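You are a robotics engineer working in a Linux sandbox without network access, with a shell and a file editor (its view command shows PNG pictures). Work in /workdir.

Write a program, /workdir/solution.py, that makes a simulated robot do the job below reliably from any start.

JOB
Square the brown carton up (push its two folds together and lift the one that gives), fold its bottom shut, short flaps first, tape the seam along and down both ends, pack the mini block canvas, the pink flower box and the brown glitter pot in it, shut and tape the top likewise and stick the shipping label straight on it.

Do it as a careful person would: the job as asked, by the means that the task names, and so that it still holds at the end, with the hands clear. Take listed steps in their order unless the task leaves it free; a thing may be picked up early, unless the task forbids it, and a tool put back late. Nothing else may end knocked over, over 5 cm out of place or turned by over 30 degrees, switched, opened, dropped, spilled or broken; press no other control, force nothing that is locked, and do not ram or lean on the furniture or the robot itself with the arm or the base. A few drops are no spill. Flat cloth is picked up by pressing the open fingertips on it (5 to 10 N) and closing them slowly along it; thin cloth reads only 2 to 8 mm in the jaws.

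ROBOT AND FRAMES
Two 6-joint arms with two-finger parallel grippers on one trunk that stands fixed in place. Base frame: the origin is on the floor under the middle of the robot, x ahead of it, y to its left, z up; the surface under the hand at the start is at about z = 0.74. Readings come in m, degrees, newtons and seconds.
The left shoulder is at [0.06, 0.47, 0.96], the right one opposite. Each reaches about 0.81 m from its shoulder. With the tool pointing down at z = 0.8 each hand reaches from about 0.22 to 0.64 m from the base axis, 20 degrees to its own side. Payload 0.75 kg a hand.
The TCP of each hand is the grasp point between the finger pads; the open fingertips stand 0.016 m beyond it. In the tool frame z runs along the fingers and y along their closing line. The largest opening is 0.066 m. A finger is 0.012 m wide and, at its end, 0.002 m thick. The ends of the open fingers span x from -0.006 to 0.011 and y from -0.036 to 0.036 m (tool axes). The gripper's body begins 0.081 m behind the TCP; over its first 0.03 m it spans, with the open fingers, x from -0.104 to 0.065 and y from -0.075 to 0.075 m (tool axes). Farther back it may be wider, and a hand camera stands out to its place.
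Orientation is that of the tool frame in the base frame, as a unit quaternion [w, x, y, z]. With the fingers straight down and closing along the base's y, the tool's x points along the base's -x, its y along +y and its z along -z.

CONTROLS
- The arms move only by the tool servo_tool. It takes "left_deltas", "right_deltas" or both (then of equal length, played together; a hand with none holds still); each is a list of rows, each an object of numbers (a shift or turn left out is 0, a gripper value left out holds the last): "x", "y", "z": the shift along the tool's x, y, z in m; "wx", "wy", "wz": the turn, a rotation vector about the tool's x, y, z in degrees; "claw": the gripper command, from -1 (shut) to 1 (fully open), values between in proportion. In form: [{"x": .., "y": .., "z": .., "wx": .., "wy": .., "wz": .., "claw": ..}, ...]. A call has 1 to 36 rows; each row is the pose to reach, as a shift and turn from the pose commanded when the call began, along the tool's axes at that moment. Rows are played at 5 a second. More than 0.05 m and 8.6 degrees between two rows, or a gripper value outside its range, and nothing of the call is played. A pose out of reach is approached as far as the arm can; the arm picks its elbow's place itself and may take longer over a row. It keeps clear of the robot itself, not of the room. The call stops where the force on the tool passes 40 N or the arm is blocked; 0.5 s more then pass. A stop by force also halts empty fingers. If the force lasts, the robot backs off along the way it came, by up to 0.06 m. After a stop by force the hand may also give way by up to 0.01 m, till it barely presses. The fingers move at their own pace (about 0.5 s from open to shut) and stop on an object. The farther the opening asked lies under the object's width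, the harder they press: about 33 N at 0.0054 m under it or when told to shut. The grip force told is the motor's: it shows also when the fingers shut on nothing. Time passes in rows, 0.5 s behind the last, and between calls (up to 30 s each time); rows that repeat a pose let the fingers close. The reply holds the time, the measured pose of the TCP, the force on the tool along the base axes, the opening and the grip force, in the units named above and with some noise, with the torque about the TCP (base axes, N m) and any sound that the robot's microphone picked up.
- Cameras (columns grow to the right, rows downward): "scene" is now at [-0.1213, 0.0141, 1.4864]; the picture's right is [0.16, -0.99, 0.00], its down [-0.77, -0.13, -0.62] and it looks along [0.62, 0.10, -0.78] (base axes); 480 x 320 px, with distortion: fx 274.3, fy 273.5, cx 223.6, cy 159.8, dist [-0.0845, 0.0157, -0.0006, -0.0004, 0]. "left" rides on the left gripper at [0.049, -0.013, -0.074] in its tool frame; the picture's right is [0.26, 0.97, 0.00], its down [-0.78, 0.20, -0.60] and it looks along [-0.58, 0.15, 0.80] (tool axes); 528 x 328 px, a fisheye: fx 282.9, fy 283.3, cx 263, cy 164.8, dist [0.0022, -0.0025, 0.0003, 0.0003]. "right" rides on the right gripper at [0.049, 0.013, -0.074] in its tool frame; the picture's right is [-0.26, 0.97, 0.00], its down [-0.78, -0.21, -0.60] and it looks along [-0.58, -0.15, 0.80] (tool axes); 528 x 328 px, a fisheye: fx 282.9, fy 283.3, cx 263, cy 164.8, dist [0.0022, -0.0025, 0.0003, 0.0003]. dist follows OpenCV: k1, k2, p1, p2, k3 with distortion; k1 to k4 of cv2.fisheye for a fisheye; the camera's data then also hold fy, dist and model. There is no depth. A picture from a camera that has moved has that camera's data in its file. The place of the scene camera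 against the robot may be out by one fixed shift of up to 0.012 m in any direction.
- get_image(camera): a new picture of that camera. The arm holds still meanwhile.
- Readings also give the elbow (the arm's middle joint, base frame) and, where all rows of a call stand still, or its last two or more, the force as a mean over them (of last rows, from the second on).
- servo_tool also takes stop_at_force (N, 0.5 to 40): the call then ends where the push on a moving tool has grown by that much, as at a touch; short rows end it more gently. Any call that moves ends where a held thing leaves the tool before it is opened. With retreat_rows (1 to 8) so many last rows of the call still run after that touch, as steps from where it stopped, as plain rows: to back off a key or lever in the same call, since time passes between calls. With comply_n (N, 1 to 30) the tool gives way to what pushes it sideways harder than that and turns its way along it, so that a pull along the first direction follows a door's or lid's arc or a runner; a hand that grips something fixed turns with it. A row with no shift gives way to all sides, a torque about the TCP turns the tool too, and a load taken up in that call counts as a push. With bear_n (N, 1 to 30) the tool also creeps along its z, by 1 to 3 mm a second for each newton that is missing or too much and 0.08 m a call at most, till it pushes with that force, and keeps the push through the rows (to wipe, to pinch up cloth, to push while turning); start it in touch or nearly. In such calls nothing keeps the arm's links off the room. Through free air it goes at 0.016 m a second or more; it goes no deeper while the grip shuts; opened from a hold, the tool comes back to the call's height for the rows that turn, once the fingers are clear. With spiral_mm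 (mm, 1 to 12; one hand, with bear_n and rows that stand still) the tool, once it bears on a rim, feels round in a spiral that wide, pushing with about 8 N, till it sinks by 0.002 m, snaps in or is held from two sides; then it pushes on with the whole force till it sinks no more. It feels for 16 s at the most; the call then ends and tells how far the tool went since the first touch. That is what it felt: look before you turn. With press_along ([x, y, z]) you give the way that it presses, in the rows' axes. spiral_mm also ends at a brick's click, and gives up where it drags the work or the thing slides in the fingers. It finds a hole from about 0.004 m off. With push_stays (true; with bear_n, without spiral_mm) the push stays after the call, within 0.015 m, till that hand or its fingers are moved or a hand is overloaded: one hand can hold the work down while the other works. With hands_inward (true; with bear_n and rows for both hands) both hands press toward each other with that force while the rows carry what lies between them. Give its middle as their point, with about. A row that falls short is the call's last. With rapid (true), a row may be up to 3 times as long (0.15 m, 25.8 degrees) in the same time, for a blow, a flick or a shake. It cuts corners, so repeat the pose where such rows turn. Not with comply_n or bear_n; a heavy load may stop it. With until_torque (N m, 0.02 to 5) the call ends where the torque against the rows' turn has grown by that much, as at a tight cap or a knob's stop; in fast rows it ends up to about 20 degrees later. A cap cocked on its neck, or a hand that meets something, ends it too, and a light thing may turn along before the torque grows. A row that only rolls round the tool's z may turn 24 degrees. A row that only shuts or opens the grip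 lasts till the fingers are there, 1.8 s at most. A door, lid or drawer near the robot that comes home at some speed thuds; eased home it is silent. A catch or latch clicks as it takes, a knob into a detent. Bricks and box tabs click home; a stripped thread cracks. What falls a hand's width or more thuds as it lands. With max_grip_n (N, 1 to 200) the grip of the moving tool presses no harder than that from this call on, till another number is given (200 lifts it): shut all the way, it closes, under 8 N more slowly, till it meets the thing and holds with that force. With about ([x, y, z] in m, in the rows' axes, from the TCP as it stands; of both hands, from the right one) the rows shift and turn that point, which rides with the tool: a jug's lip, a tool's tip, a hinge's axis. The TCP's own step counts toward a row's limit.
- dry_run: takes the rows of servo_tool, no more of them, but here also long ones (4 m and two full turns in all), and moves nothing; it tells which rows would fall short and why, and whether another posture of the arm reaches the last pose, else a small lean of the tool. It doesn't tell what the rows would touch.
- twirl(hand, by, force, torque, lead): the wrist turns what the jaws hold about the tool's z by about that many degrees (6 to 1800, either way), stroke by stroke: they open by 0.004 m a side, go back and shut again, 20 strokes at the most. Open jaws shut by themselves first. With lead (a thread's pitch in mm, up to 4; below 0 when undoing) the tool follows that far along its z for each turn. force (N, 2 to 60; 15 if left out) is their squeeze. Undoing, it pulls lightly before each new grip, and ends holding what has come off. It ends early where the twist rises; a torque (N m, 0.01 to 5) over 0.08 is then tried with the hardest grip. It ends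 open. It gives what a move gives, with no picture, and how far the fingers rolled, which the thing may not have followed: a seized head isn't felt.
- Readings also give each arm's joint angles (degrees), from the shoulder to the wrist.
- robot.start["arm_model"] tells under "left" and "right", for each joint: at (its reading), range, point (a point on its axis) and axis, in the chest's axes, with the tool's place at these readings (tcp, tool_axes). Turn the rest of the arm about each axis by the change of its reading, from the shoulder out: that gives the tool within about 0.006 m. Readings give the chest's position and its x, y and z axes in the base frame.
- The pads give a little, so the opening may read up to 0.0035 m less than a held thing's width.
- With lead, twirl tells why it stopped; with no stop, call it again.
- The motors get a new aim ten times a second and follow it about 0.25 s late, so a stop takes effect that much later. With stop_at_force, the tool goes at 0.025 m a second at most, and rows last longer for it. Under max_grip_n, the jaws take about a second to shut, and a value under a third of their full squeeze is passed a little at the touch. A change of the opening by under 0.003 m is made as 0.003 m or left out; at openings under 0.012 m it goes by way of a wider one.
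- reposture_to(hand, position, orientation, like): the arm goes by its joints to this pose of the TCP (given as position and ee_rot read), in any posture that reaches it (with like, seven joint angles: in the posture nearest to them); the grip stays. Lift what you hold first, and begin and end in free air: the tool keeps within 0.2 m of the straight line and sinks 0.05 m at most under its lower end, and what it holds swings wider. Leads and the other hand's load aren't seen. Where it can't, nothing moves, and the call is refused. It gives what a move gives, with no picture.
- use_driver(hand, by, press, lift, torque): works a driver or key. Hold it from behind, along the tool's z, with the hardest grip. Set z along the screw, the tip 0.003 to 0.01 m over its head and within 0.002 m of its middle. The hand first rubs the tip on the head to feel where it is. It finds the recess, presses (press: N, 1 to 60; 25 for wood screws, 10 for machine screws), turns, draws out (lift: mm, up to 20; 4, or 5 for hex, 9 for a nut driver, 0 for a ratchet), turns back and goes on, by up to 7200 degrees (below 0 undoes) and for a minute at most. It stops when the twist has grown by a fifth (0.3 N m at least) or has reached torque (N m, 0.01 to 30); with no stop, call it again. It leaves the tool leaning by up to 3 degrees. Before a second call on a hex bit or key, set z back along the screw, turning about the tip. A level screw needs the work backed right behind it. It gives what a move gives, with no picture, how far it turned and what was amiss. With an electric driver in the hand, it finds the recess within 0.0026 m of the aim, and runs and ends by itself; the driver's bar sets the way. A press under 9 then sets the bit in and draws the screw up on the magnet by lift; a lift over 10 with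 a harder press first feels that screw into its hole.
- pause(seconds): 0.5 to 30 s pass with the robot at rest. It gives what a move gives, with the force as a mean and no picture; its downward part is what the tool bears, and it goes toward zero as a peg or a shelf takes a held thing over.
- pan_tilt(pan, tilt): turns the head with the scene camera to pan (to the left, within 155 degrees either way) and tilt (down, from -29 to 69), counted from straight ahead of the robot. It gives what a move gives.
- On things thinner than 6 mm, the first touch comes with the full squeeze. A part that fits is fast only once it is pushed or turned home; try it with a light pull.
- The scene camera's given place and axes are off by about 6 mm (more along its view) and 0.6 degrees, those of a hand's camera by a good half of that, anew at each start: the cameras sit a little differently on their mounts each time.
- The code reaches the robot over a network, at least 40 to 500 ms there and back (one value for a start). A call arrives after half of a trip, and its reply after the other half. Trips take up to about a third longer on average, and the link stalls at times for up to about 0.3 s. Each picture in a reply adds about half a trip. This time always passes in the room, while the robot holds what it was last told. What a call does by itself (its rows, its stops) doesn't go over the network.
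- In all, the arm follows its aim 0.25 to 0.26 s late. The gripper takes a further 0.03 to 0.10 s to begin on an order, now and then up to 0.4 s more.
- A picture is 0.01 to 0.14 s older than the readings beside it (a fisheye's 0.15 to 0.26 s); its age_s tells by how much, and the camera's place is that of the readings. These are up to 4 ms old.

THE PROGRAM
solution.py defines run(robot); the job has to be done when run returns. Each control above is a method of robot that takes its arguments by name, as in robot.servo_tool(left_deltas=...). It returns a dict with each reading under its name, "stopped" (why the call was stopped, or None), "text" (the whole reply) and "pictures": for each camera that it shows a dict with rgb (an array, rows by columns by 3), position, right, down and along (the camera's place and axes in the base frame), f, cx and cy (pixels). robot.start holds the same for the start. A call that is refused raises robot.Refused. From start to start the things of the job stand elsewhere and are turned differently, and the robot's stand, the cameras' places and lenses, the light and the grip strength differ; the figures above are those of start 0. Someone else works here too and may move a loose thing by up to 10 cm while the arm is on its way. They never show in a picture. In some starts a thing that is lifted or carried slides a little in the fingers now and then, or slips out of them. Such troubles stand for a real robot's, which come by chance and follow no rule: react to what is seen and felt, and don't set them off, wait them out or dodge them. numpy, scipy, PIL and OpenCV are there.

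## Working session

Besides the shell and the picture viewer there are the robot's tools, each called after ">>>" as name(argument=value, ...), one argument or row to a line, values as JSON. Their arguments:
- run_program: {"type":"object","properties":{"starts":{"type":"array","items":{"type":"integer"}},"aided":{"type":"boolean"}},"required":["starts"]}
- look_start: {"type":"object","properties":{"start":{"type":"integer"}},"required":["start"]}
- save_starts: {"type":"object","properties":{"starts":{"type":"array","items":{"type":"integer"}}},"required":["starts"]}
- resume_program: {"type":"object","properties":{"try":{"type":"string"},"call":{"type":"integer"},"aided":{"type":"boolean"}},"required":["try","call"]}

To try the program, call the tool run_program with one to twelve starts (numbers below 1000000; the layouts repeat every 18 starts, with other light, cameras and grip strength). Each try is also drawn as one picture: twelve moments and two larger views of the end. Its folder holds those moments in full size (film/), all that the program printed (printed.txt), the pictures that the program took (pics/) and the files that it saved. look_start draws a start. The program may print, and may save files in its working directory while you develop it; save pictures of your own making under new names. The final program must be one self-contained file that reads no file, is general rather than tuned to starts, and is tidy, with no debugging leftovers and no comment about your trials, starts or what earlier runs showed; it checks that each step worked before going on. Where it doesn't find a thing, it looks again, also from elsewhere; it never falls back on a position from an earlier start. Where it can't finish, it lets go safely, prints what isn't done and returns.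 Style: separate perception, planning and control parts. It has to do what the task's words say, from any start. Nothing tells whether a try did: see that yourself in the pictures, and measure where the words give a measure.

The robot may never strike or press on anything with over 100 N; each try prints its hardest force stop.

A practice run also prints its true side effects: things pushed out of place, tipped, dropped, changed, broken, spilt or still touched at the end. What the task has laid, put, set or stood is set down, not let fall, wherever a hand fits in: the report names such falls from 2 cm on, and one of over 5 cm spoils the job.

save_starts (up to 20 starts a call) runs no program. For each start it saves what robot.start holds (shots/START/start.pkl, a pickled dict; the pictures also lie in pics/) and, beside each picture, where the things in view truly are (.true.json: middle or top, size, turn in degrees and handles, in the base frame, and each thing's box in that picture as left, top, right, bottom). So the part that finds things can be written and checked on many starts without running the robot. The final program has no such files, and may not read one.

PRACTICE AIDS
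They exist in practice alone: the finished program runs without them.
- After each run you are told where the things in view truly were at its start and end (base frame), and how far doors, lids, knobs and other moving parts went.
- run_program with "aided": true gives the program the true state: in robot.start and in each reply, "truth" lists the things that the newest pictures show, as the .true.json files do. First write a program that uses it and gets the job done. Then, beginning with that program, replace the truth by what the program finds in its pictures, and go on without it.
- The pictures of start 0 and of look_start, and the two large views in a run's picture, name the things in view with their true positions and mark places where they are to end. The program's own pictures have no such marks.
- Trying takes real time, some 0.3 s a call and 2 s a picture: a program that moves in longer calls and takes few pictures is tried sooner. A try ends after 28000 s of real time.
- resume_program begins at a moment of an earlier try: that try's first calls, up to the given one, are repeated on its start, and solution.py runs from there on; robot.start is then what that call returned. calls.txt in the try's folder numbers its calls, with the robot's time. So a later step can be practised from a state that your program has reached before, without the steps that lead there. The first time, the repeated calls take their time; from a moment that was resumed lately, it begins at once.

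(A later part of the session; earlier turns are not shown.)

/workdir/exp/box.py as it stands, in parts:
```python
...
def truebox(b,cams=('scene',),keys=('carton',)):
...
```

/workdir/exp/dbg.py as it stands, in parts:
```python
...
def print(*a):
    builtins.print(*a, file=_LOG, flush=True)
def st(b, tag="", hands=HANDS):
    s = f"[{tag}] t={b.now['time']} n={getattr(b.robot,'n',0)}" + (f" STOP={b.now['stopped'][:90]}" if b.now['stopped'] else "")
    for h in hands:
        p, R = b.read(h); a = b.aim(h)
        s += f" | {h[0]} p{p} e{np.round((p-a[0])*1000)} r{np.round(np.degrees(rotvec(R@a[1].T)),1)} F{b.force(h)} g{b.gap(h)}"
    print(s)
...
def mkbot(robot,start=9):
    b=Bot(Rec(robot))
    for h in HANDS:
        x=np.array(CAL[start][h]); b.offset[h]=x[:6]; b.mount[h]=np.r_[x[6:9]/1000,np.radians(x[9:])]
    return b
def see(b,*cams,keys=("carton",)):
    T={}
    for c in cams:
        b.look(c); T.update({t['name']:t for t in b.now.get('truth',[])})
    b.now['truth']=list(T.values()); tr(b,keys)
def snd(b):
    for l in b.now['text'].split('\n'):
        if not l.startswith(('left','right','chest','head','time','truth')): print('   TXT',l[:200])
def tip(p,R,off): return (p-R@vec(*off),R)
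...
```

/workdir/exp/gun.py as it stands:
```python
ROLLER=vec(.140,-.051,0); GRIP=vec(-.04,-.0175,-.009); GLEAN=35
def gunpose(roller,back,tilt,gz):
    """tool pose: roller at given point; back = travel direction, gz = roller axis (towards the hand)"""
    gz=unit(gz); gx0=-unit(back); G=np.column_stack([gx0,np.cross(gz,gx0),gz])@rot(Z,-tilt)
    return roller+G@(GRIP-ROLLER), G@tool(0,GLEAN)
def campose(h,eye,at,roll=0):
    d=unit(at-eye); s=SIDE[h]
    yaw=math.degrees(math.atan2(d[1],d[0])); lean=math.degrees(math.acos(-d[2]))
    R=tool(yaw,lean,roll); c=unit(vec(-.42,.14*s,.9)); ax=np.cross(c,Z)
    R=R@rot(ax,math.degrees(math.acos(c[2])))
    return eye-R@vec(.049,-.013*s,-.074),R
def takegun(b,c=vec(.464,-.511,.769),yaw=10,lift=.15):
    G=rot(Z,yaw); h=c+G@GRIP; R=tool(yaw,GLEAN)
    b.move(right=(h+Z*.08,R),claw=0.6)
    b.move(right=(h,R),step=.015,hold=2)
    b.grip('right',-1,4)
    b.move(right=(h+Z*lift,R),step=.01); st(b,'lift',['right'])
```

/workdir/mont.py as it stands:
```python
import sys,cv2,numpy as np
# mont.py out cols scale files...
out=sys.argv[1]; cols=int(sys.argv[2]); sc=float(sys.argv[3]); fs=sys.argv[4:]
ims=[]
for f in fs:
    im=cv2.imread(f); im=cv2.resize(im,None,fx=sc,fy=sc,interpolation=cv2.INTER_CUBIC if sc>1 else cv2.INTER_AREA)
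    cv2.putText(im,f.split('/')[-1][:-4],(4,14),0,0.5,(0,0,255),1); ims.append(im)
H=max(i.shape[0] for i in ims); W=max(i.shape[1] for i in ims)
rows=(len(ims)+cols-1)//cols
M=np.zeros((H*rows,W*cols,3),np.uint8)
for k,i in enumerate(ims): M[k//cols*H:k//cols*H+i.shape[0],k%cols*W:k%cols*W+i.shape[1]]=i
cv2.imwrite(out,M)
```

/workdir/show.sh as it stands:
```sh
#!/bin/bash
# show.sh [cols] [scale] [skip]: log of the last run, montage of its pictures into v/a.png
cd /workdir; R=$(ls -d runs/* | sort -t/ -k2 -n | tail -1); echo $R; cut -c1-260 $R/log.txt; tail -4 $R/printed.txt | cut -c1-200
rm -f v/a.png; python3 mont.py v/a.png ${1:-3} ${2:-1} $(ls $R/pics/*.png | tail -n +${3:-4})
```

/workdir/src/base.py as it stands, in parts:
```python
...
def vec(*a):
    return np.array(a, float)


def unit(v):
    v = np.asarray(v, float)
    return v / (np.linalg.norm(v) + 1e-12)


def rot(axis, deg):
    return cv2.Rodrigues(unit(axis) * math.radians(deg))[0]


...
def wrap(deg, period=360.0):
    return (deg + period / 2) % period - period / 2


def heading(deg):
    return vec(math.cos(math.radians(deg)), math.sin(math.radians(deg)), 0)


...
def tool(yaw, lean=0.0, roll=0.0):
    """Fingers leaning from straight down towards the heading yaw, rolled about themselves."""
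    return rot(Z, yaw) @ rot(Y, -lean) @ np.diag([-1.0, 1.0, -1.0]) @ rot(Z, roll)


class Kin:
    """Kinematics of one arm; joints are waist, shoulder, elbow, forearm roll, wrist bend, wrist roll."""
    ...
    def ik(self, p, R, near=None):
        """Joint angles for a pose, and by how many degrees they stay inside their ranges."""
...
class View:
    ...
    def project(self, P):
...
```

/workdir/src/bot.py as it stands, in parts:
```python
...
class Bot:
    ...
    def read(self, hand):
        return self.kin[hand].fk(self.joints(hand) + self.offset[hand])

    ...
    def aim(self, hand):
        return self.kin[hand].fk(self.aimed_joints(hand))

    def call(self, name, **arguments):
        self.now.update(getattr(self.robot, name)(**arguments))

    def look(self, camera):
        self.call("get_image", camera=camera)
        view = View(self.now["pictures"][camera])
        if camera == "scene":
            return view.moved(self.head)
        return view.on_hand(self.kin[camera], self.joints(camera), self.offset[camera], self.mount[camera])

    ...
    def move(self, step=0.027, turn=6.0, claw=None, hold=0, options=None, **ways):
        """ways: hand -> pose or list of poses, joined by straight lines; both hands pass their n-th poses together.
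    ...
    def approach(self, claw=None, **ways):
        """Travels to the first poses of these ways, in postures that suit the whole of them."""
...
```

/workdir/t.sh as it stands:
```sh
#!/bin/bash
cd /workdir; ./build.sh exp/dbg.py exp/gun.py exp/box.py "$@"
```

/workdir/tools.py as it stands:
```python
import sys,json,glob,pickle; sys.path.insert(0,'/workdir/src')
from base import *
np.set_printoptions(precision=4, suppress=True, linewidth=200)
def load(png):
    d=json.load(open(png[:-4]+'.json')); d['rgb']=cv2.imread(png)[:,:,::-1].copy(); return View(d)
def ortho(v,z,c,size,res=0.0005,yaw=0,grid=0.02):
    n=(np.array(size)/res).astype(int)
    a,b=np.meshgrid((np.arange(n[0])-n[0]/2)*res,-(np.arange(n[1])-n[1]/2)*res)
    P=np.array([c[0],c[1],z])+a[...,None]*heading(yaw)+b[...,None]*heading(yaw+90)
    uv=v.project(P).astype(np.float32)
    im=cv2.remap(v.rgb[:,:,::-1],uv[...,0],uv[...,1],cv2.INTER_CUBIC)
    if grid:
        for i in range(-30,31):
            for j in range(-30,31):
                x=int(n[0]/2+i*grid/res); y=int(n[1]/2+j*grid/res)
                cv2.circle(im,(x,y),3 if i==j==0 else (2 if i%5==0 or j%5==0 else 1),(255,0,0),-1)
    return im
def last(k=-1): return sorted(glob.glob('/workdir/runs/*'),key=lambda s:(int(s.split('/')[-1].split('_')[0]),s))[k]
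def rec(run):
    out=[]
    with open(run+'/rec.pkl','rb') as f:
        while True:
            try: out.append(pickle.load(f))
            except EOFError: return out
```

View /workdir/v/a.png

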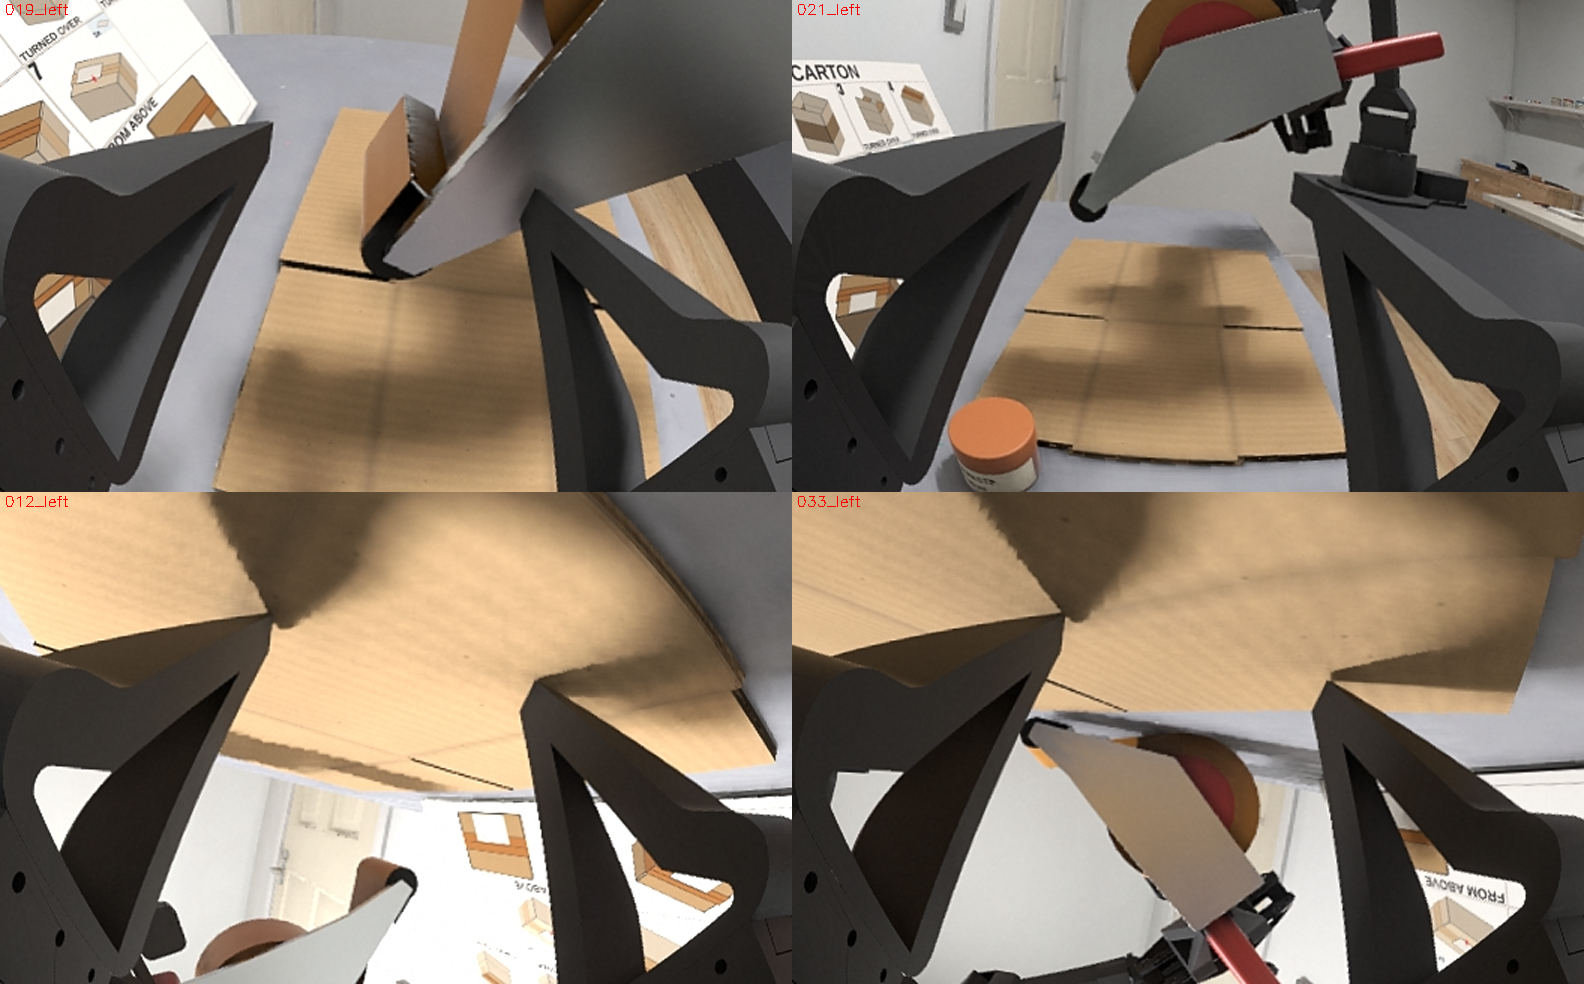

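```bash
cd /workdir && python3 - <<'E'
from tools import *
import json,glob
seen=set()
for f in sorted(glob.glob('shots/9/pics/*.true.json')):
    d=json.load(open(f))
    for t in (d if isinstance(d,list) else d.get('things',d)):
        if t['name'] not in seen and ('gun' in t['name'] or 'leaf' in t['name'] or 'inside' in t['name'] or t['name']=='brown carton'): print(t); seen.add(t['name'])
v=load('runs/008_start9/pics/000_right.png')
for f in sorted(glob.glob('runs/00[2-8]*/pics/*_right.png')):
    v=load(f); uv=v.project(vec(.464,-.511,.77))
    if 'start9' in f: print(f,v.p,uv)
E
```

```text
{'name': 'brown carton', 'centre': [0.435, -0.09, 0.742], 'size': [0.22, 0.111, 0.004], 'yaw': -90.0, 'tilt': 0, 'foot_top_z': [0.74, 0.743], 'box': [7, -33, 144, 105]}
{'name': 'brown carton inside', 'top': [0.385, -0.09, 0.823], 'size': [0.208, 0.148], 'yaw': -90.0}
runs/006_start9/pics/000_right.png [ 0.2685 -0.1403  1.1391] [ 99.8832 167.8914]
runs/007_start9/pics/000_right.png [ 0.2685 -0.1403  1.1391] [ 99.8832 167.8914]
runs/007_start9/pics/049_right.png [ 0.3098 -0.3939  1.0182] [  52.5988 -109.152 ]
runs/007_start9/pics/051_right.png [ 0.2887 -0.2184  1.0505] [ 94.1463 300.6898]
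runs/007_start9/pics/054_right.png [ 0.4713 -0.3769  1.0391] [473.7788 325.122 ]
runs/007_start9/pics/056_right.png [ 0.2227 -0.1397  1.1011] [ 77.9257 185.9297]
runs/007_start9/pics/059_right.png [ 0.4673 -0.2605  1.0756] [337.2404 369.6108]
runs/007_start9/pics/061_right.png [ 0.5125 -0.2742  1.0717] [488.0086 246.4289]
runs/007_start9/pics/063_right.png [ 0.4853 -0.096   1.1234] [379.8394 253.9596]
runs/007_start9/pics/066_right.png [ 0.2734 -0.3182  1.0997] [458.3302 235.4836]
runs/007_start9/pics/069_right.png [ 0.2833 -0.1479  1.0879] [229.4155 312.0696]
runs/007_start9/pics/071_right.png [ 0.4455 -0.2832  1.0973] [338.2213 357.9553]
runs/007_start9/pics/074_right.png [ 0.3462 -0.2361  1.0722] [ 48.7752 -48.1061]
runs/007_start9/pics/078_right.png [ 0.4813 -0.4252  1.0365] [418.4863 351.581 ]
runs/007_start9/pics/080_right.png [ 0.4697 -0.0886  1.1392] [309.0557 282.2113]
runs/007_start9/pics/083_right.png [ 0.2949 -0.1482  1.0777] [ 72.3849 221.1744]
runs/007_start9/pics/085_right.png [ 0.5381 -0.3319  1.0472] [436.747  338.7195]
runs/007_start9/pics/088_right.png [ 0.4661 -0.3727  1.0868] [336.464  367.0241]
runs/008_start9/pics/000_right.png [ 0.2685 -0.1403  1.1391] [ 99.8832 167.8914]
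runs/008_start9/pics/007_right.png [ 0.3721 -0.5315  0.841 ] [343.9229 237.1719]
runs/008_start9/pics/009_right.png [ 0.3673 -0.5306  0.9311] [309.6231 146.2703]
runs/008_start9/pics/013_right.png [ 0.2997 -0.1709  1.0257] [159.4556 675.704 ]
```

```bash
cd /workdir && python3 - <<'E'
from tools import *
v=load('runs/008_start9/pics/009_right.png')
a=cv2.resize(v.rgb[:,:,::-1],None,fx=2,fy=2,interpolation=cv2.INTER_CUBIC)
v2=load('runs/008_start9/pics/007_right.png')
b=cv2.resize(v2.rgb[:,:,::-1],None,fx=2,fy=2,interpolation=cv2.INTER_CUBIC)
cv2.imwrite('v/a.png',np.vstack([a,b]))
E
python3 mont.py v/b.png 2 1.5 runs/007_start9/pics/061_right.png runs/007_start9/pics/066_right.png runs/007_start9/pics/069_right.png runs/008_start9/pics/016_left.png
```

```text
(no output)
```

View /workdir/v/b.png

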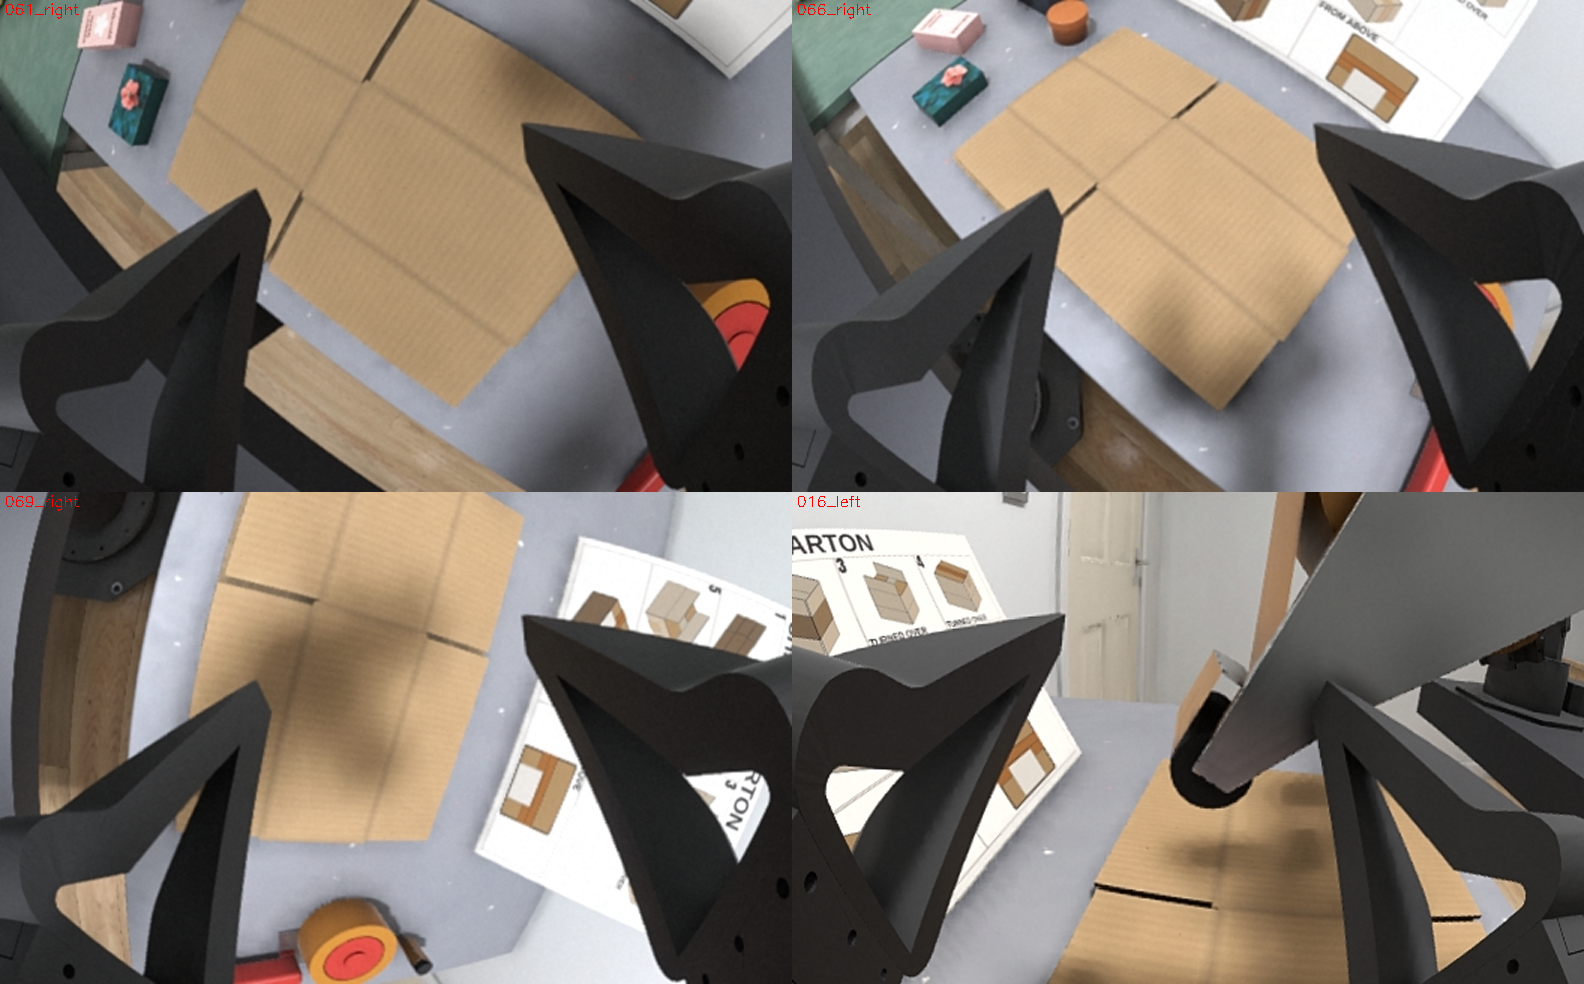

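```bash
cd /workdir && cat > exp/e17.py <<'E'
def run(robot):
    b=mkbot(robot); robot=b.robot
    c,M=truebox(b); a=unit(M[:,0]*vec(1,1,0)); f=np.cross(a,Z); hd=math.degrees(math.atan2(a[1],a[0]))
    TOP=.9345; o=vec(c[0],c[1],TOP)
    b.move(right=(b.aim('right')[0]-f*.05+Z*.08,b.aim('right')[1]),left=(b.aim('left')[0]+f*.02+a*.05+Z*.08,b.aim('left')[1]))
    G=rot(Z,10); h=vec(.464,-.511,.769)+G@GRIP; R=tool(10,GLEAN)
    L=lambda s,z,lean=55: tip(o+a*s+Z*z,tool(hd+180,lean),(.0065,0,.016))
    b.approach(claw={'left':1,'right':.6},left=[L(.07,.11),L(.07,0)],right=[(h+Z*.2,R),(h,R)])
    takegun(b)
    b.move(left=L(.07,.06)); truebox(b)
    b.move(left=L(.07,.02),step=.008,hold=2); st(b,'l2',['left']); truebox(b)
    b.move(left=L(.07,-.02),step=.008,hold=2); st(b,'l0',['left']); c,M=truebox(b)
    a=unit(M[:,0]*vec(1,1,0)); o=vec(c[0],c[1],TOP); gz=np.cross(Z,a)
    P=lambda s,z,t: gunpose(o+a*s+Z*z,a,t,gz)
    way=[P(-.19,.03,80),P(-.15,-.05,110),P(-.1235,-.05,110),P(-.12,0,105),P(-.10,.012,70),P(0,.012,60),P(.13,0,40)]
    b.approach(right=way); st(b,'appr',['right']); see(b,'scene',keys=['gun','tape'])
    b.move(right=way[1],hold=1); st(b,'front',['right']); see(b,'scene',keys=['gun','tape'])
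E
./t.sh exp/e17.py && python3 sim.py runs/035_start9 2>&1 | tail -5
```

```text
    b.approach(right=way); st(b,'appr',['right']); see(b,'scene',keys=['gun','tape'])
    ~~~~~~~~~~^^^^^^^^^^^
  File "/workdir/solution.py", line 345, in approach
    raise Unreachable(f"the {h} hand cannot go its way from {np.round(poses[0][0], 3)} ({margin:.0f})")
<run_path>.Unreachable: the right hand cannot go its way from [ 0.515 -0.329  1.148] (-49)
```

```bash
cd /workdir && cat > r3.py <<'E'
from tools import *
exec(open('exp/gun.py').read())
K=Kin('right')
for hd in (117,135):
  a=heading(hd); o=vec(.42,-.162,.9345); gz=np.cross(Z,a)
  P=lambda s,z,t: gunpose(o+a*s+Z*z,a,t,gz)
  print(hd)
  for w in [(-.19,.03,80),(-.15,-.05,110),(-.1235,-.05,110),(-.1235,-.05,95),(-.12,0,105),(-.10,.012,70),(0,.012,60),(.1,.012,60),(.13,0,40),(.13,-.05,25),(.13,-.05,60)]:
    p,R=P(*w); q,m=K.ik(p,R); q2=vec(*q[:3],wrap(q[3]+180),-q[4],wrap(q[5]+180)); print(w,p.round(2),q.round(),q2[3:].round())
E
python3 r3.py
```

```text
117
(-0.19, 0.03, 80) [ 0.52 -0.33  1.15] [ 16.  -9. 100.   6.  34. 160.] [-174.  -34.  -20.]
(-0.15, -0.05, 110) [ 0.54 -0.37  1.04] [ -2.   2. 109.  64.  40. 120.] [-116.  -40.  -60.]
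(-0.1235, -0.05, 110) [ 0.53 -0.35  1.04] [  2.  -0. 112.  64.  36. 122.] [-116.  -36.  -58.]
(-0.1235, -0.05, 95) [ 0.51 -0.31  1.06] [ 14.  -6. 113.  37.  23. 142.] [-143.  -23.  -38.]
(-0.12, 0, 105) [ 0.52 -0.34  1.1 ] [  6.  -5. 105.  46.  37. 140.] [-134.  -37.  -40.]
(-0.1, 0.012, 70) [ 0.46 -0.22  1.13] [  42.   -8.  104.  -41.   37. -153.] [139. -37.  27.]
(0, 0.012, 60) [ 0.4  -0.1   1.12] [  64.    5.   92.  -59.   57. -137.] [121. -57.  43.]
(0.1, 0.012, 60) [ 0.35 -0.01  1.12] [  74.   18.   74.  -59.   69. -136.] [121. -69.  44.]
(0.13, 0, 40) [0.32 0.06 1.08] [  83.   41.   49.  -68.   84. -148.] [112. -84.  32.]
(0.13, -0.05, 25) [0.3  0.09 0.99] [  85.   57.   40.  -76.   89. -152.] [104. -89.  28.]
(0.13, -0.05, 60) [0.34 0.01 1.06] [  77.   24.   76.  -62.   67. -127.] [118. -67.  53.]
135
(-0.19, 0.03, 80) [ 0.56 -0.29  1.15] [ 12.   4.  85.  32.  43. 127.] [-148.  -43.  -53.]
(-0.15, -0.05, 110) [ 0.6  -0.33  1.04] [ -0.  20.  84.  60.  56. 119.] [-120.  -56.  -61.]
(-0.1235, -0.05, 110) [ 0.58 -0.31  1.04] [  2.  17.  89.  61.  53. 118.] [-119.  -53.  -62.]
(-0.1235, -0.05, 95) [ 0.55 -0.28  1.06] [ 10.   7.  98.  52.  40. 117.] [-128.  -40.  -63.]
(-0.12, 0, 105) [ 0.57 -0.3   1.1 ] [  5.  11.  85.  52.  54. 127.] [-128.  -54.  -53.]
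(-0.1, 0.012, 70) [ 0.48 -0.21  1.13] [ 33.  -6. 102.  -3.  27. 159.] [177. -27. -21.]
(0, 0.012, 60) [ 0.38 -0.11  1.12] [  59.   -5.  104.  -52.   38. -152.] [128. -38.  28.]
(0.1, 0.012, 60) [ 0.31 -0.04  1.12] [  75.    2.   96.  -58.   51. -141.] [122. -51.  39.]
(0.13, 0, 40) [0.25 0.02 1.08] [  88.   17.   88.  -73.   67. -137.] [107. -67.  43.]
(0.13, -0.05, 25) [0.23 0.04 0.99] [  92.   31.   88.  -82.   75. -132.] [ 98. -75.  48.]
(0.13, -0.05, 60) [ 0.29 -0.02  1.06] [  79.    7.  101.  -66.   49. -126.] [114. -49.  54.]
```

```bash
cd /workdir && sed -i 's/G@tool(0,GLEAN)/G@tool(0,GLEAN,GROLL)/; s/R=tool(yaw,GLEAN)/R=tool(yaw,GLEAN,GROLL)/; s/GLEAN=35/GLEAN=32; GROLL=180/' exp/gun.py && sed -i 's/R=tool(10,GLEAN)/R=tool(10,GLEAN,GROLL)/' exp/e17.py && ./t.sh exp/e17.py && python3 sim.py runs/035_start9 2>&1 | tail -5
```

```text
ok 32 s
```

>>> resume_program(
  try="035_start9",
  call=102,
  aided=true,
)

```text
start 9: the program ran to its end; ended at 215 s after 19 calls; force stops 0; side effects: order carton back bottom is still touched; order carton front bottom is still touched; tape gun is still touched; picture: runs/036_start9/film.png
truly, at the start (base frame, m): brown carton middle [0.435, -0.09, 0.742], turned -90.0 degrees; mini block canvas middle [0.35, 0.1, 0.757], turned -87.0 degrees; brown carton inside top [0.385, -0.09, 0.823], turned -90.0 degrees; pink flower box middle [0.408, 0.21, 0.757], turned -159.0 degrees; brown glitter pot middle [0.517, 0.065, 0.76], turned 143.0 degrees; shipping label middle [0.545, 0.175, 0.815], turned -90.0 degrees; label feeder middle [0.571, 0.175, 0.777], turned -90.0 degrees; brown carton left bottom flap middle [0.343, -0.06, 0.748], turned to 0.0 degrees (shut 90.0, open 0.0);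 brown carton back bottom flap middle [0.339, -0.25, 0.751], turned to 0.0 degrees (shut 90.0, open 0.0); brown carton front bottom flap middle [0.339, -0.09, 0.742], turned to 0.0 degrees (shut 90.0, open 0.0); brown carton left wall middle [0.435, -0.06, 0.748], turned to 2.0 degrees (shut 90.0, open 0.0); brown carton back wall middle [0.435, -0.25, 0.751], turned to 178.0 degrees (shut 90.0, open 0.0); brown carton left top flap middle [0.527, -0.06, 0.748], turned to 0.0 degrees (shut 90.0, open 0.0); brown carton front top flap middle [0.531, -0.09, 0.742], turned to 0.0 degrees (shut 90.0, open 0.0); brown carton back top flap middle [0.531, -0.25, 0.751], turned to 0.0 degrees (shut 90.0, open 0.0)
truly, at the end (base frame, m): brown carton middle [0.346, -0.199, 0.876], turned -63.0 degrees; mini block canvas middle [0.35, 0.1, 0.757], turned -87.0 degrees; brown carton inside top [0.419, -0.162, 0.926], turned -63.0 degrees; pink flower box middle [0.408, 0.21, 0.757], turned -159.0 degrees; brown glitter pot middle [0.517, 0.065, 0.76], turned 143.0 degrees; shipping label middle [0.545, 0.175, 0.815], turned -90.0 degrees; brown carton left bottom flap middle [0.386, -0.098, 0.918], turned to 104.9 degrees (shut 90.0, open 0.0); red tape gun middle [0.536, -0.377, 0.986], turned 78.0 degrees; brown carton left wall middle [0.368, -0.063, 0.876], turned to 89.1 degrees (shut 90.0, open 0.0); brown carton front bottom flap middle [0.382, -0.181, 0.932], turned to 90.6 degrees (shut 90.0, open 0.0); brown carton back bottom flap middle [0.457, -0.145, 0.932], turned to 90.5 degrees (shut 90.0, open 0.0); brown carton back wall middle [0.493, -0.126, 0.876], turned to 90.9 degrees (shut 90.0, open 0.0); brown carton right bottom flap middle [0.453, -0.226, 0.925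], turned to 94.5 degrees (shut 90.0, open 0.0); brown carton left top flap middle [0.368, -0.063, 0.784], turned to -0.0 degrees (shut 90.0, open 0.0); brown carton right wall middle [0.471, -0.262, 0.876], turned to 89.1 degrees (shut 90.0, open 0.0); brown carton front top flap middle [0.347, -0.199, 0.78], turned to 1.4 degrees (shut 90.0, open 0.0)
truly, parts that move: brown carton left bottom flap turns from 90 (shut) to 0 (open) degrees: 0 at the start, 0 to 105.1 on the way, 104.9 at the end; brown carton back bottom flap turns from 90 (shut) to 0 (open) degrees: 0 at the start, 0 to 91 on the way, 90.5 at the end; brown carton front bottom flap turns from 90 (shut) to 0 (open) degrees: 0 at the start, 0 to 91.1 on the way, 90.6 at the end; brown carton left wall turns from 90 (shut) to 0 (open) degrees: 2 at the start, 2 to 89.9 on the way, 89.1 at the end; brown carton back wall turns from 90 (shut) to 0 (open) degrees: 178 at the start, 90.1 to 178 on the way, 90.9 at the end; brown carton left top flap turns from 90 (shut) to 0 (open) degrees: 0 at the start, 0 to 0 on the way, -0 at the end; brown carton front top flap turns from 90 (shut) to 0 (open) degrees: 0 at the start, -3 to 1.4 on the way, 1.4 at the end; brown carton back top flap turns from 90 (shut) to 0 (open) degrees: 0 at the start, 0 to 6.8 on the way, 1.9 at the end
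```

```bash
cd /workdir && ./show.sh 3 1.2 1; cat runs/036*/calls.txt | tail -8
```

```text
runs/036_start9
    box [ 0.42  -0.162  0.876] a [-0.455  0.89   0.001] u [-0.001  0.001 -1.   ] res 0.0009  bBf=50 btf=2 bw=91 fBf=48 ftf=1 lBf=105 ltf=-0 lw=89 rBf=94 rw=89 []
[lift] t=199.6 n=8 | r p[ 0.423 -0.537  0.902] e[-5. -2. -8.] r[-0.3  1.4  0.4] F[  2.4   0.3 -11.5] g0.0217
    box [ 0.42  -0.162  0.876] a [-0.456  0.89   0.002] u [-0.002  0.001 -1.   ] res 0.0009  bBf=50 bw=91 fBf=48 ftf=1 lBf=105 ltf=-0 lw=89 rBf=94 rw=89 []
[l2] t=203.0 n=11 | l p[ 0.383 -0.093  0.974] e[-1. -1.  5.] r[-0.5 -0.2  0. ] F[ 0.6 -1.6  8. ] g0.066
    box [ 0.419 -0.162  0.876] a [-0.454  0.891  0.002] u [-0.002  0.001 -1.   ] res 0.0009  bBf=66 bw=91 fBf=64 ftf=1 lBf=105 ltf=-0 lw=89 rBf=94 rw=89 []
[l0] t=205.4 n=13 | l p[ 0.386 -0.096  0.951] e[ 2. -4. 22.] r[-2.2 -1.2  0.3] F[ 2.6 -4.2 14.8] g0.066
    box [ 0.419 -0.162  0.876] a [-0.454  0.891  0.002] u [-0.002  0.001 -1.   ] res 0.0009  bBf=90 bw=91 fBf=91 ftf=1 lBf=105 ltf=-0 lw=89 rBf=94 rw=89 []
[appr] t=212.7 n=16 | r p[ 0.514 -0.331  1.135] e[ -0.  -2. -13.] r[-0.2  1.8 -0.2] F[  3.2  -0.2 -10.1] g0.0217
    red tape gun@[0.524, -0.353, 1.093] y-6.0 t104
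[front] t=214.9 n=18 | r p[ 0.536 -0.377  1.035] e[-2. -2. -7.] r[-0.6  0.7  0.1] F[-0.1  1.1 -0.4] g0.0217
    red tape gun@[0.536, -0.377, 0.986] y78.0 t105
114 203.2 s get_image
115 205.4 s servo_tool
116 205.6 s get_image
117 209.4 s servo_tool
118 212.7 s servo_tool
119 212.9 s get_image
120 214.9 s servo_tool
121 215.1 s get_image
```

View /workdir/runs/036_start9/film.png

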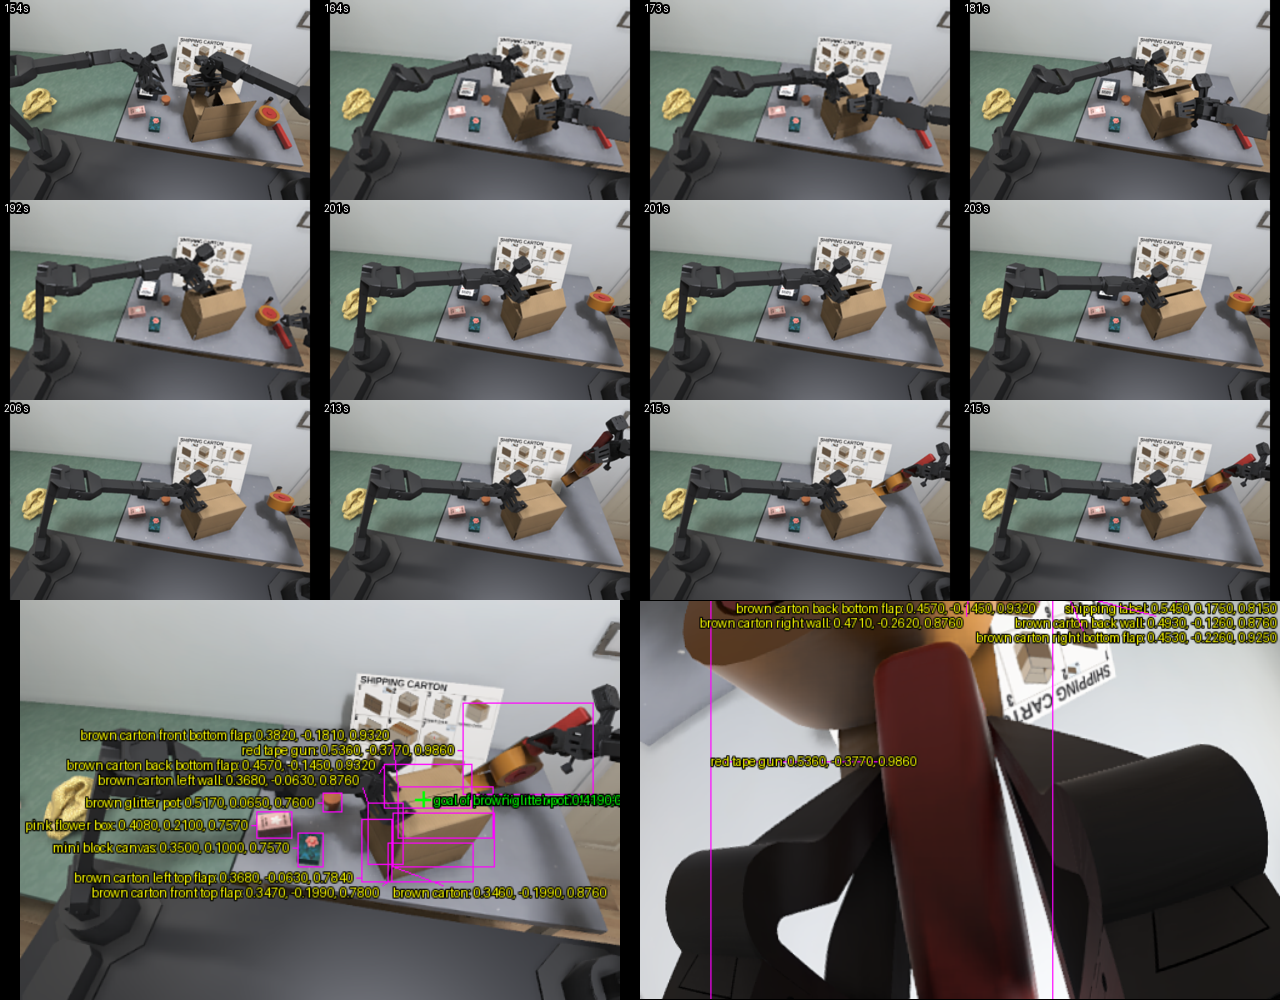

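```bash
cd /workdir && cat > exp/e18.py <<'E'
def run(robot):
    global GLEAN
    b=mkbot(robot); robot=b.robot; GLEAN=47
    c,M=truebox(b); a=unit(M[:,0]*vec(1,1,0)); TOP=.9345; o=vec(c[0],c[1],TOP); gz=np.cross(Z,a)
    P=lambda s,z,t: gunpose(o+a*s+Z*z,a,t,gz)
    def go(tag,*w,step=.006,look=True):
        b.move(right=[P(*x) for x in w],step=step,turn=4,hold=2); st(b,tag,['right']); snd(b)
        if look: see(b,'scene',keys=['gun','tape'])
    b.call('pan_tilt',pan=-18,tilt=45)
    go('front',(-.15,-.045,105),step=.015)
    go('touch',(-.112,-.045,105))
    go('up',(-.112,-.005,100))
    go('edge',(-.112,.005,95),(-.10,.005,85),(-.09,.002,85))
    go('along',(-.05,.002,85)); b.look('left')
    go('along',(-.01,.002,85)); b.look('left'); truebox(b)
E
./t.sh exp/e18.py && python3 sim.py runs/036_start9 2>&1 | tail -5
```

```text
ok 16 s
```

>>> resume_program(
  try="036_start9",
  call=120,
  aided=true,
)

```text
start 9: the program ran to its end; ended at 235 s after 17 calls; force stops 0; side effects: order carton back bottom is still touched; order carton front bottom is still touched; tape gun is still touched; picture: runs/037_start9/film.png
truly, at the start (base frame, m): brown carton middle [0.435, -0.09, 0.742], turned -90.0 degrees; mini block canvas middle [0.35, 0.1, 0.757], turned -87.0 degrees; brown carton inside top [0.385, -0.09, 0.823], turned -90.0 degrees; pink flower box middle [0.408, 0.21, 0.757], turned -159.0 degrees; brown glitter pot middle [0.517, 0.065, 0.76], turned 143.0 degrees; shipping label middle [0.545, 0.175, 0.815], turned -90.0 degrees; label feeder middle [0.571, 0.175, 0.777], turned -90.0 degrees; brown carton left bottom flap middle [0.343, -0.06, 0.748], turned to 0.0 degrees (shut 90.0, open 0.0); brown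 carton back bottom flap middle [0.339, -0.25, 0.751], turned to 0.0 degrees (shut 90.0, open 0.0); brown carton front bottom flap middle [0.339, -0.09, 0.742], turned to 0.0 degrees (shut 90.0, open 0.0); brown carton left wall middle [0.435, -0.06, 0.748], turned to 2.0 degrees (shut 90.0, open 0.0); brown carton back wall middle [0.435, -0.25, 0.751], turned to 178.0 degrees (shut 90.0, open 0.0); brown carton left top flap middle [0.527, -0.06, 0.748], turned to 0.0 degrees (shut 90.0, open 0.0); brown carton front top flap middle [0.531, -0.09, 0.742], turned to 0.0 degrees (shut 90.0, open 0.0); brown carton back top flap middle [0.531, -0.25, 0.751], turned to 0.0 degrees (shut 90.0, open 0.0)
truly, at the end (base frame, m): brown carton middle [0.339, -0.182, 0.889], turned -62.0 degrees; mini block canvas middle [0.35, 0.1, 0.757], turned -87.0 degrees; brown carton inside top [0.408, -0.138, 0.938], turned -62.0 degrees; pink flower box middle [0.408, 0.21, 0.757], turned -159.0 degrees; brown glitter pot middle [0.517, 0.065, 0.76], turned 143.0 degrees; shipping label middle [0.545, 0.175, 0.815], turned -90.0 degrees; brown carton left bottom flap middle [0.375, -0.077, 0.921], turned to 104.9 degrees (shut 90.0, open 0.0); brown carton front bottom flap middle [0.372, -0.157, 0.943], turned to 90.6 degrees (shut 90.0, open 0.0); brown carton back bottom flap middle [0.445, -0.12, 0.944], turned to 90.5 degrees (shut 90.0, open 0.0); red tape gun middle [0.465, -0.25, 1.079], turned -69.0 degrees; brown carton left wall middle [0.359, -0.047, 0.875], turned to 89.1 degrees (shut 90.0, open 0.0); brown carton right bottom flap middle [0.443, -0.201, 0.946], turned to 94.6 degrees (shut 90.0, open 0.0); brown carton back wall middle [0.484, -0.107, 0.889],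 turned to 90.9 degrees (shut 90.0, open 0.0); brown carton right wall middle [0.464, -0.242, 0.903], turned to 89.1 degrees (shut 90.0, open 0.0); brown carton left top flap middle [0.365, -0.057, 0.783], turned to -0.0 degrees (shut 90.0, open 0.0); brown carton front top flap middle [0.345, -0.193, 0.793], turned to 1.4 degrees (shut 90.0, open 0.0)
truly, parts that move: brown carton left bottom flap turns from 90 (shut) to 0 (open) degrees: 0 at the start, 0 to 104.9 on the way, 104.9 at the end; brown carton back bottom flap turns from 90 (shut) to 0 (open) degrees: 0 at the start, 0 to 90.5 on the way, 90.5 at the end; brown carton front bottom flap turns from 90 (shut) to 0 (open) degrees: 0 at the start, 0 to 90.6 on the way, 90.6 at the end; brown carton left wall turns from 90 (shut) to 0 (open) degrees: 2 at the start, 2 to 89.1 on the way, 89.1 at the end; brown carton back wall turns from 90 (shut) to 0 (open) degrees: 178 at the start, 90.9 to 178 on the way, 90.9 at the end; brown carton left top flap turns from 90 (shut) to 0 (open) degrees: 0 at the start, 0 to 0 on the way, -0 at the end; brown carton front top flap turns from 90 (shut) to 0 (open) degrees: 0 at the start, 0 to 1.4 on the way, 1.4 at the end; brown carton back top flap turns from 90 (shut) to 0 (open) degrees: 0 at the start, 0 to 1.9 on the way, 1.5 at the end
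```

```bash
cd /workdir && ./show.sh 3 1.1 1
```

```text
runs/037_start9
    box [ 0.419 -0.163  0.876] a [-0.451  0.893 -0.   ] u [ 0.001 -0.    -1.   ] res 0.0011  bBf=90 btf=2 fBf=91 ftf=1 lBf=105 ltf=-0 lw=89 []
[front] t=218.6 n=3 | r p[ 0.529 -0.361  1.047] e[-2.  1. -8.] r[0.1 1.  0.2] F[-10.6   1.2  -6.3] g0.0217
    red tape gun@[0.519, -0.371, 0.999] y115.0 t90
[touch] t=221.3 n=5 | r p[ 0.517 -0.339  1.046] e[  4. -10.  -9.] r[-1.4 -0.2  0. ] F[14.5 -1.8 -3.1] g0.0217
    red tape gun@[0.508, -0.35, 0.998] y113.0 t91
[up] t=224.5 n=7 | r p[ 0.51  -0.326  1.09 ] e[  3. -10. -11.] r[-1.5  0.7  0.4] F[  4.7  -2.2 -10.9] g0.0217
    red tape gun@[0.503, -0.341, 1.043] y117.0 t90
[edge] t=228.8 n=9 | r p[ 0.485 -0.27   1.111] e[ 10. -15.  -8.] r[-3.3 -0.3  0.5] F[11.6  0.   0.3] g0.0219
   TXT heard: rip
    red tape gun@[0.485, -0.298, 1.069] y-63.0 t90
[along] t=231.6 n=11 | r p[ 0.472 -0.242  1.113] e[ 15. -23.  -5.] r[-4.6 -1.1  0.8] F[ -3.2 -13.4  -8.1] g0.0232
   TXT heard: rip
    red tape gun@[0.474, -0.273, 1.073] y-62.0 t90
[along] t=234.6 n=14 | r p[ 0.461 -0.215  1.116] e[ 21. -32.  -3.] r[-6.7 -2.3  1.6] F[ -1.1 -15.5  -7.1] g0.0241
    red tape gun@[0.465, -0.25, 1.079] y-69.0 t85
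    box [ 0.411 -0.145  0.889] a [-0.465  0.876 -0.125] u [ 0.057 -0.111 -0.992] res 0.001  bBf=90 bw=91 fBf=91 ftf=1 lBf=105 ltf=-0 lw=89 rBf=94 rw=89 []
```

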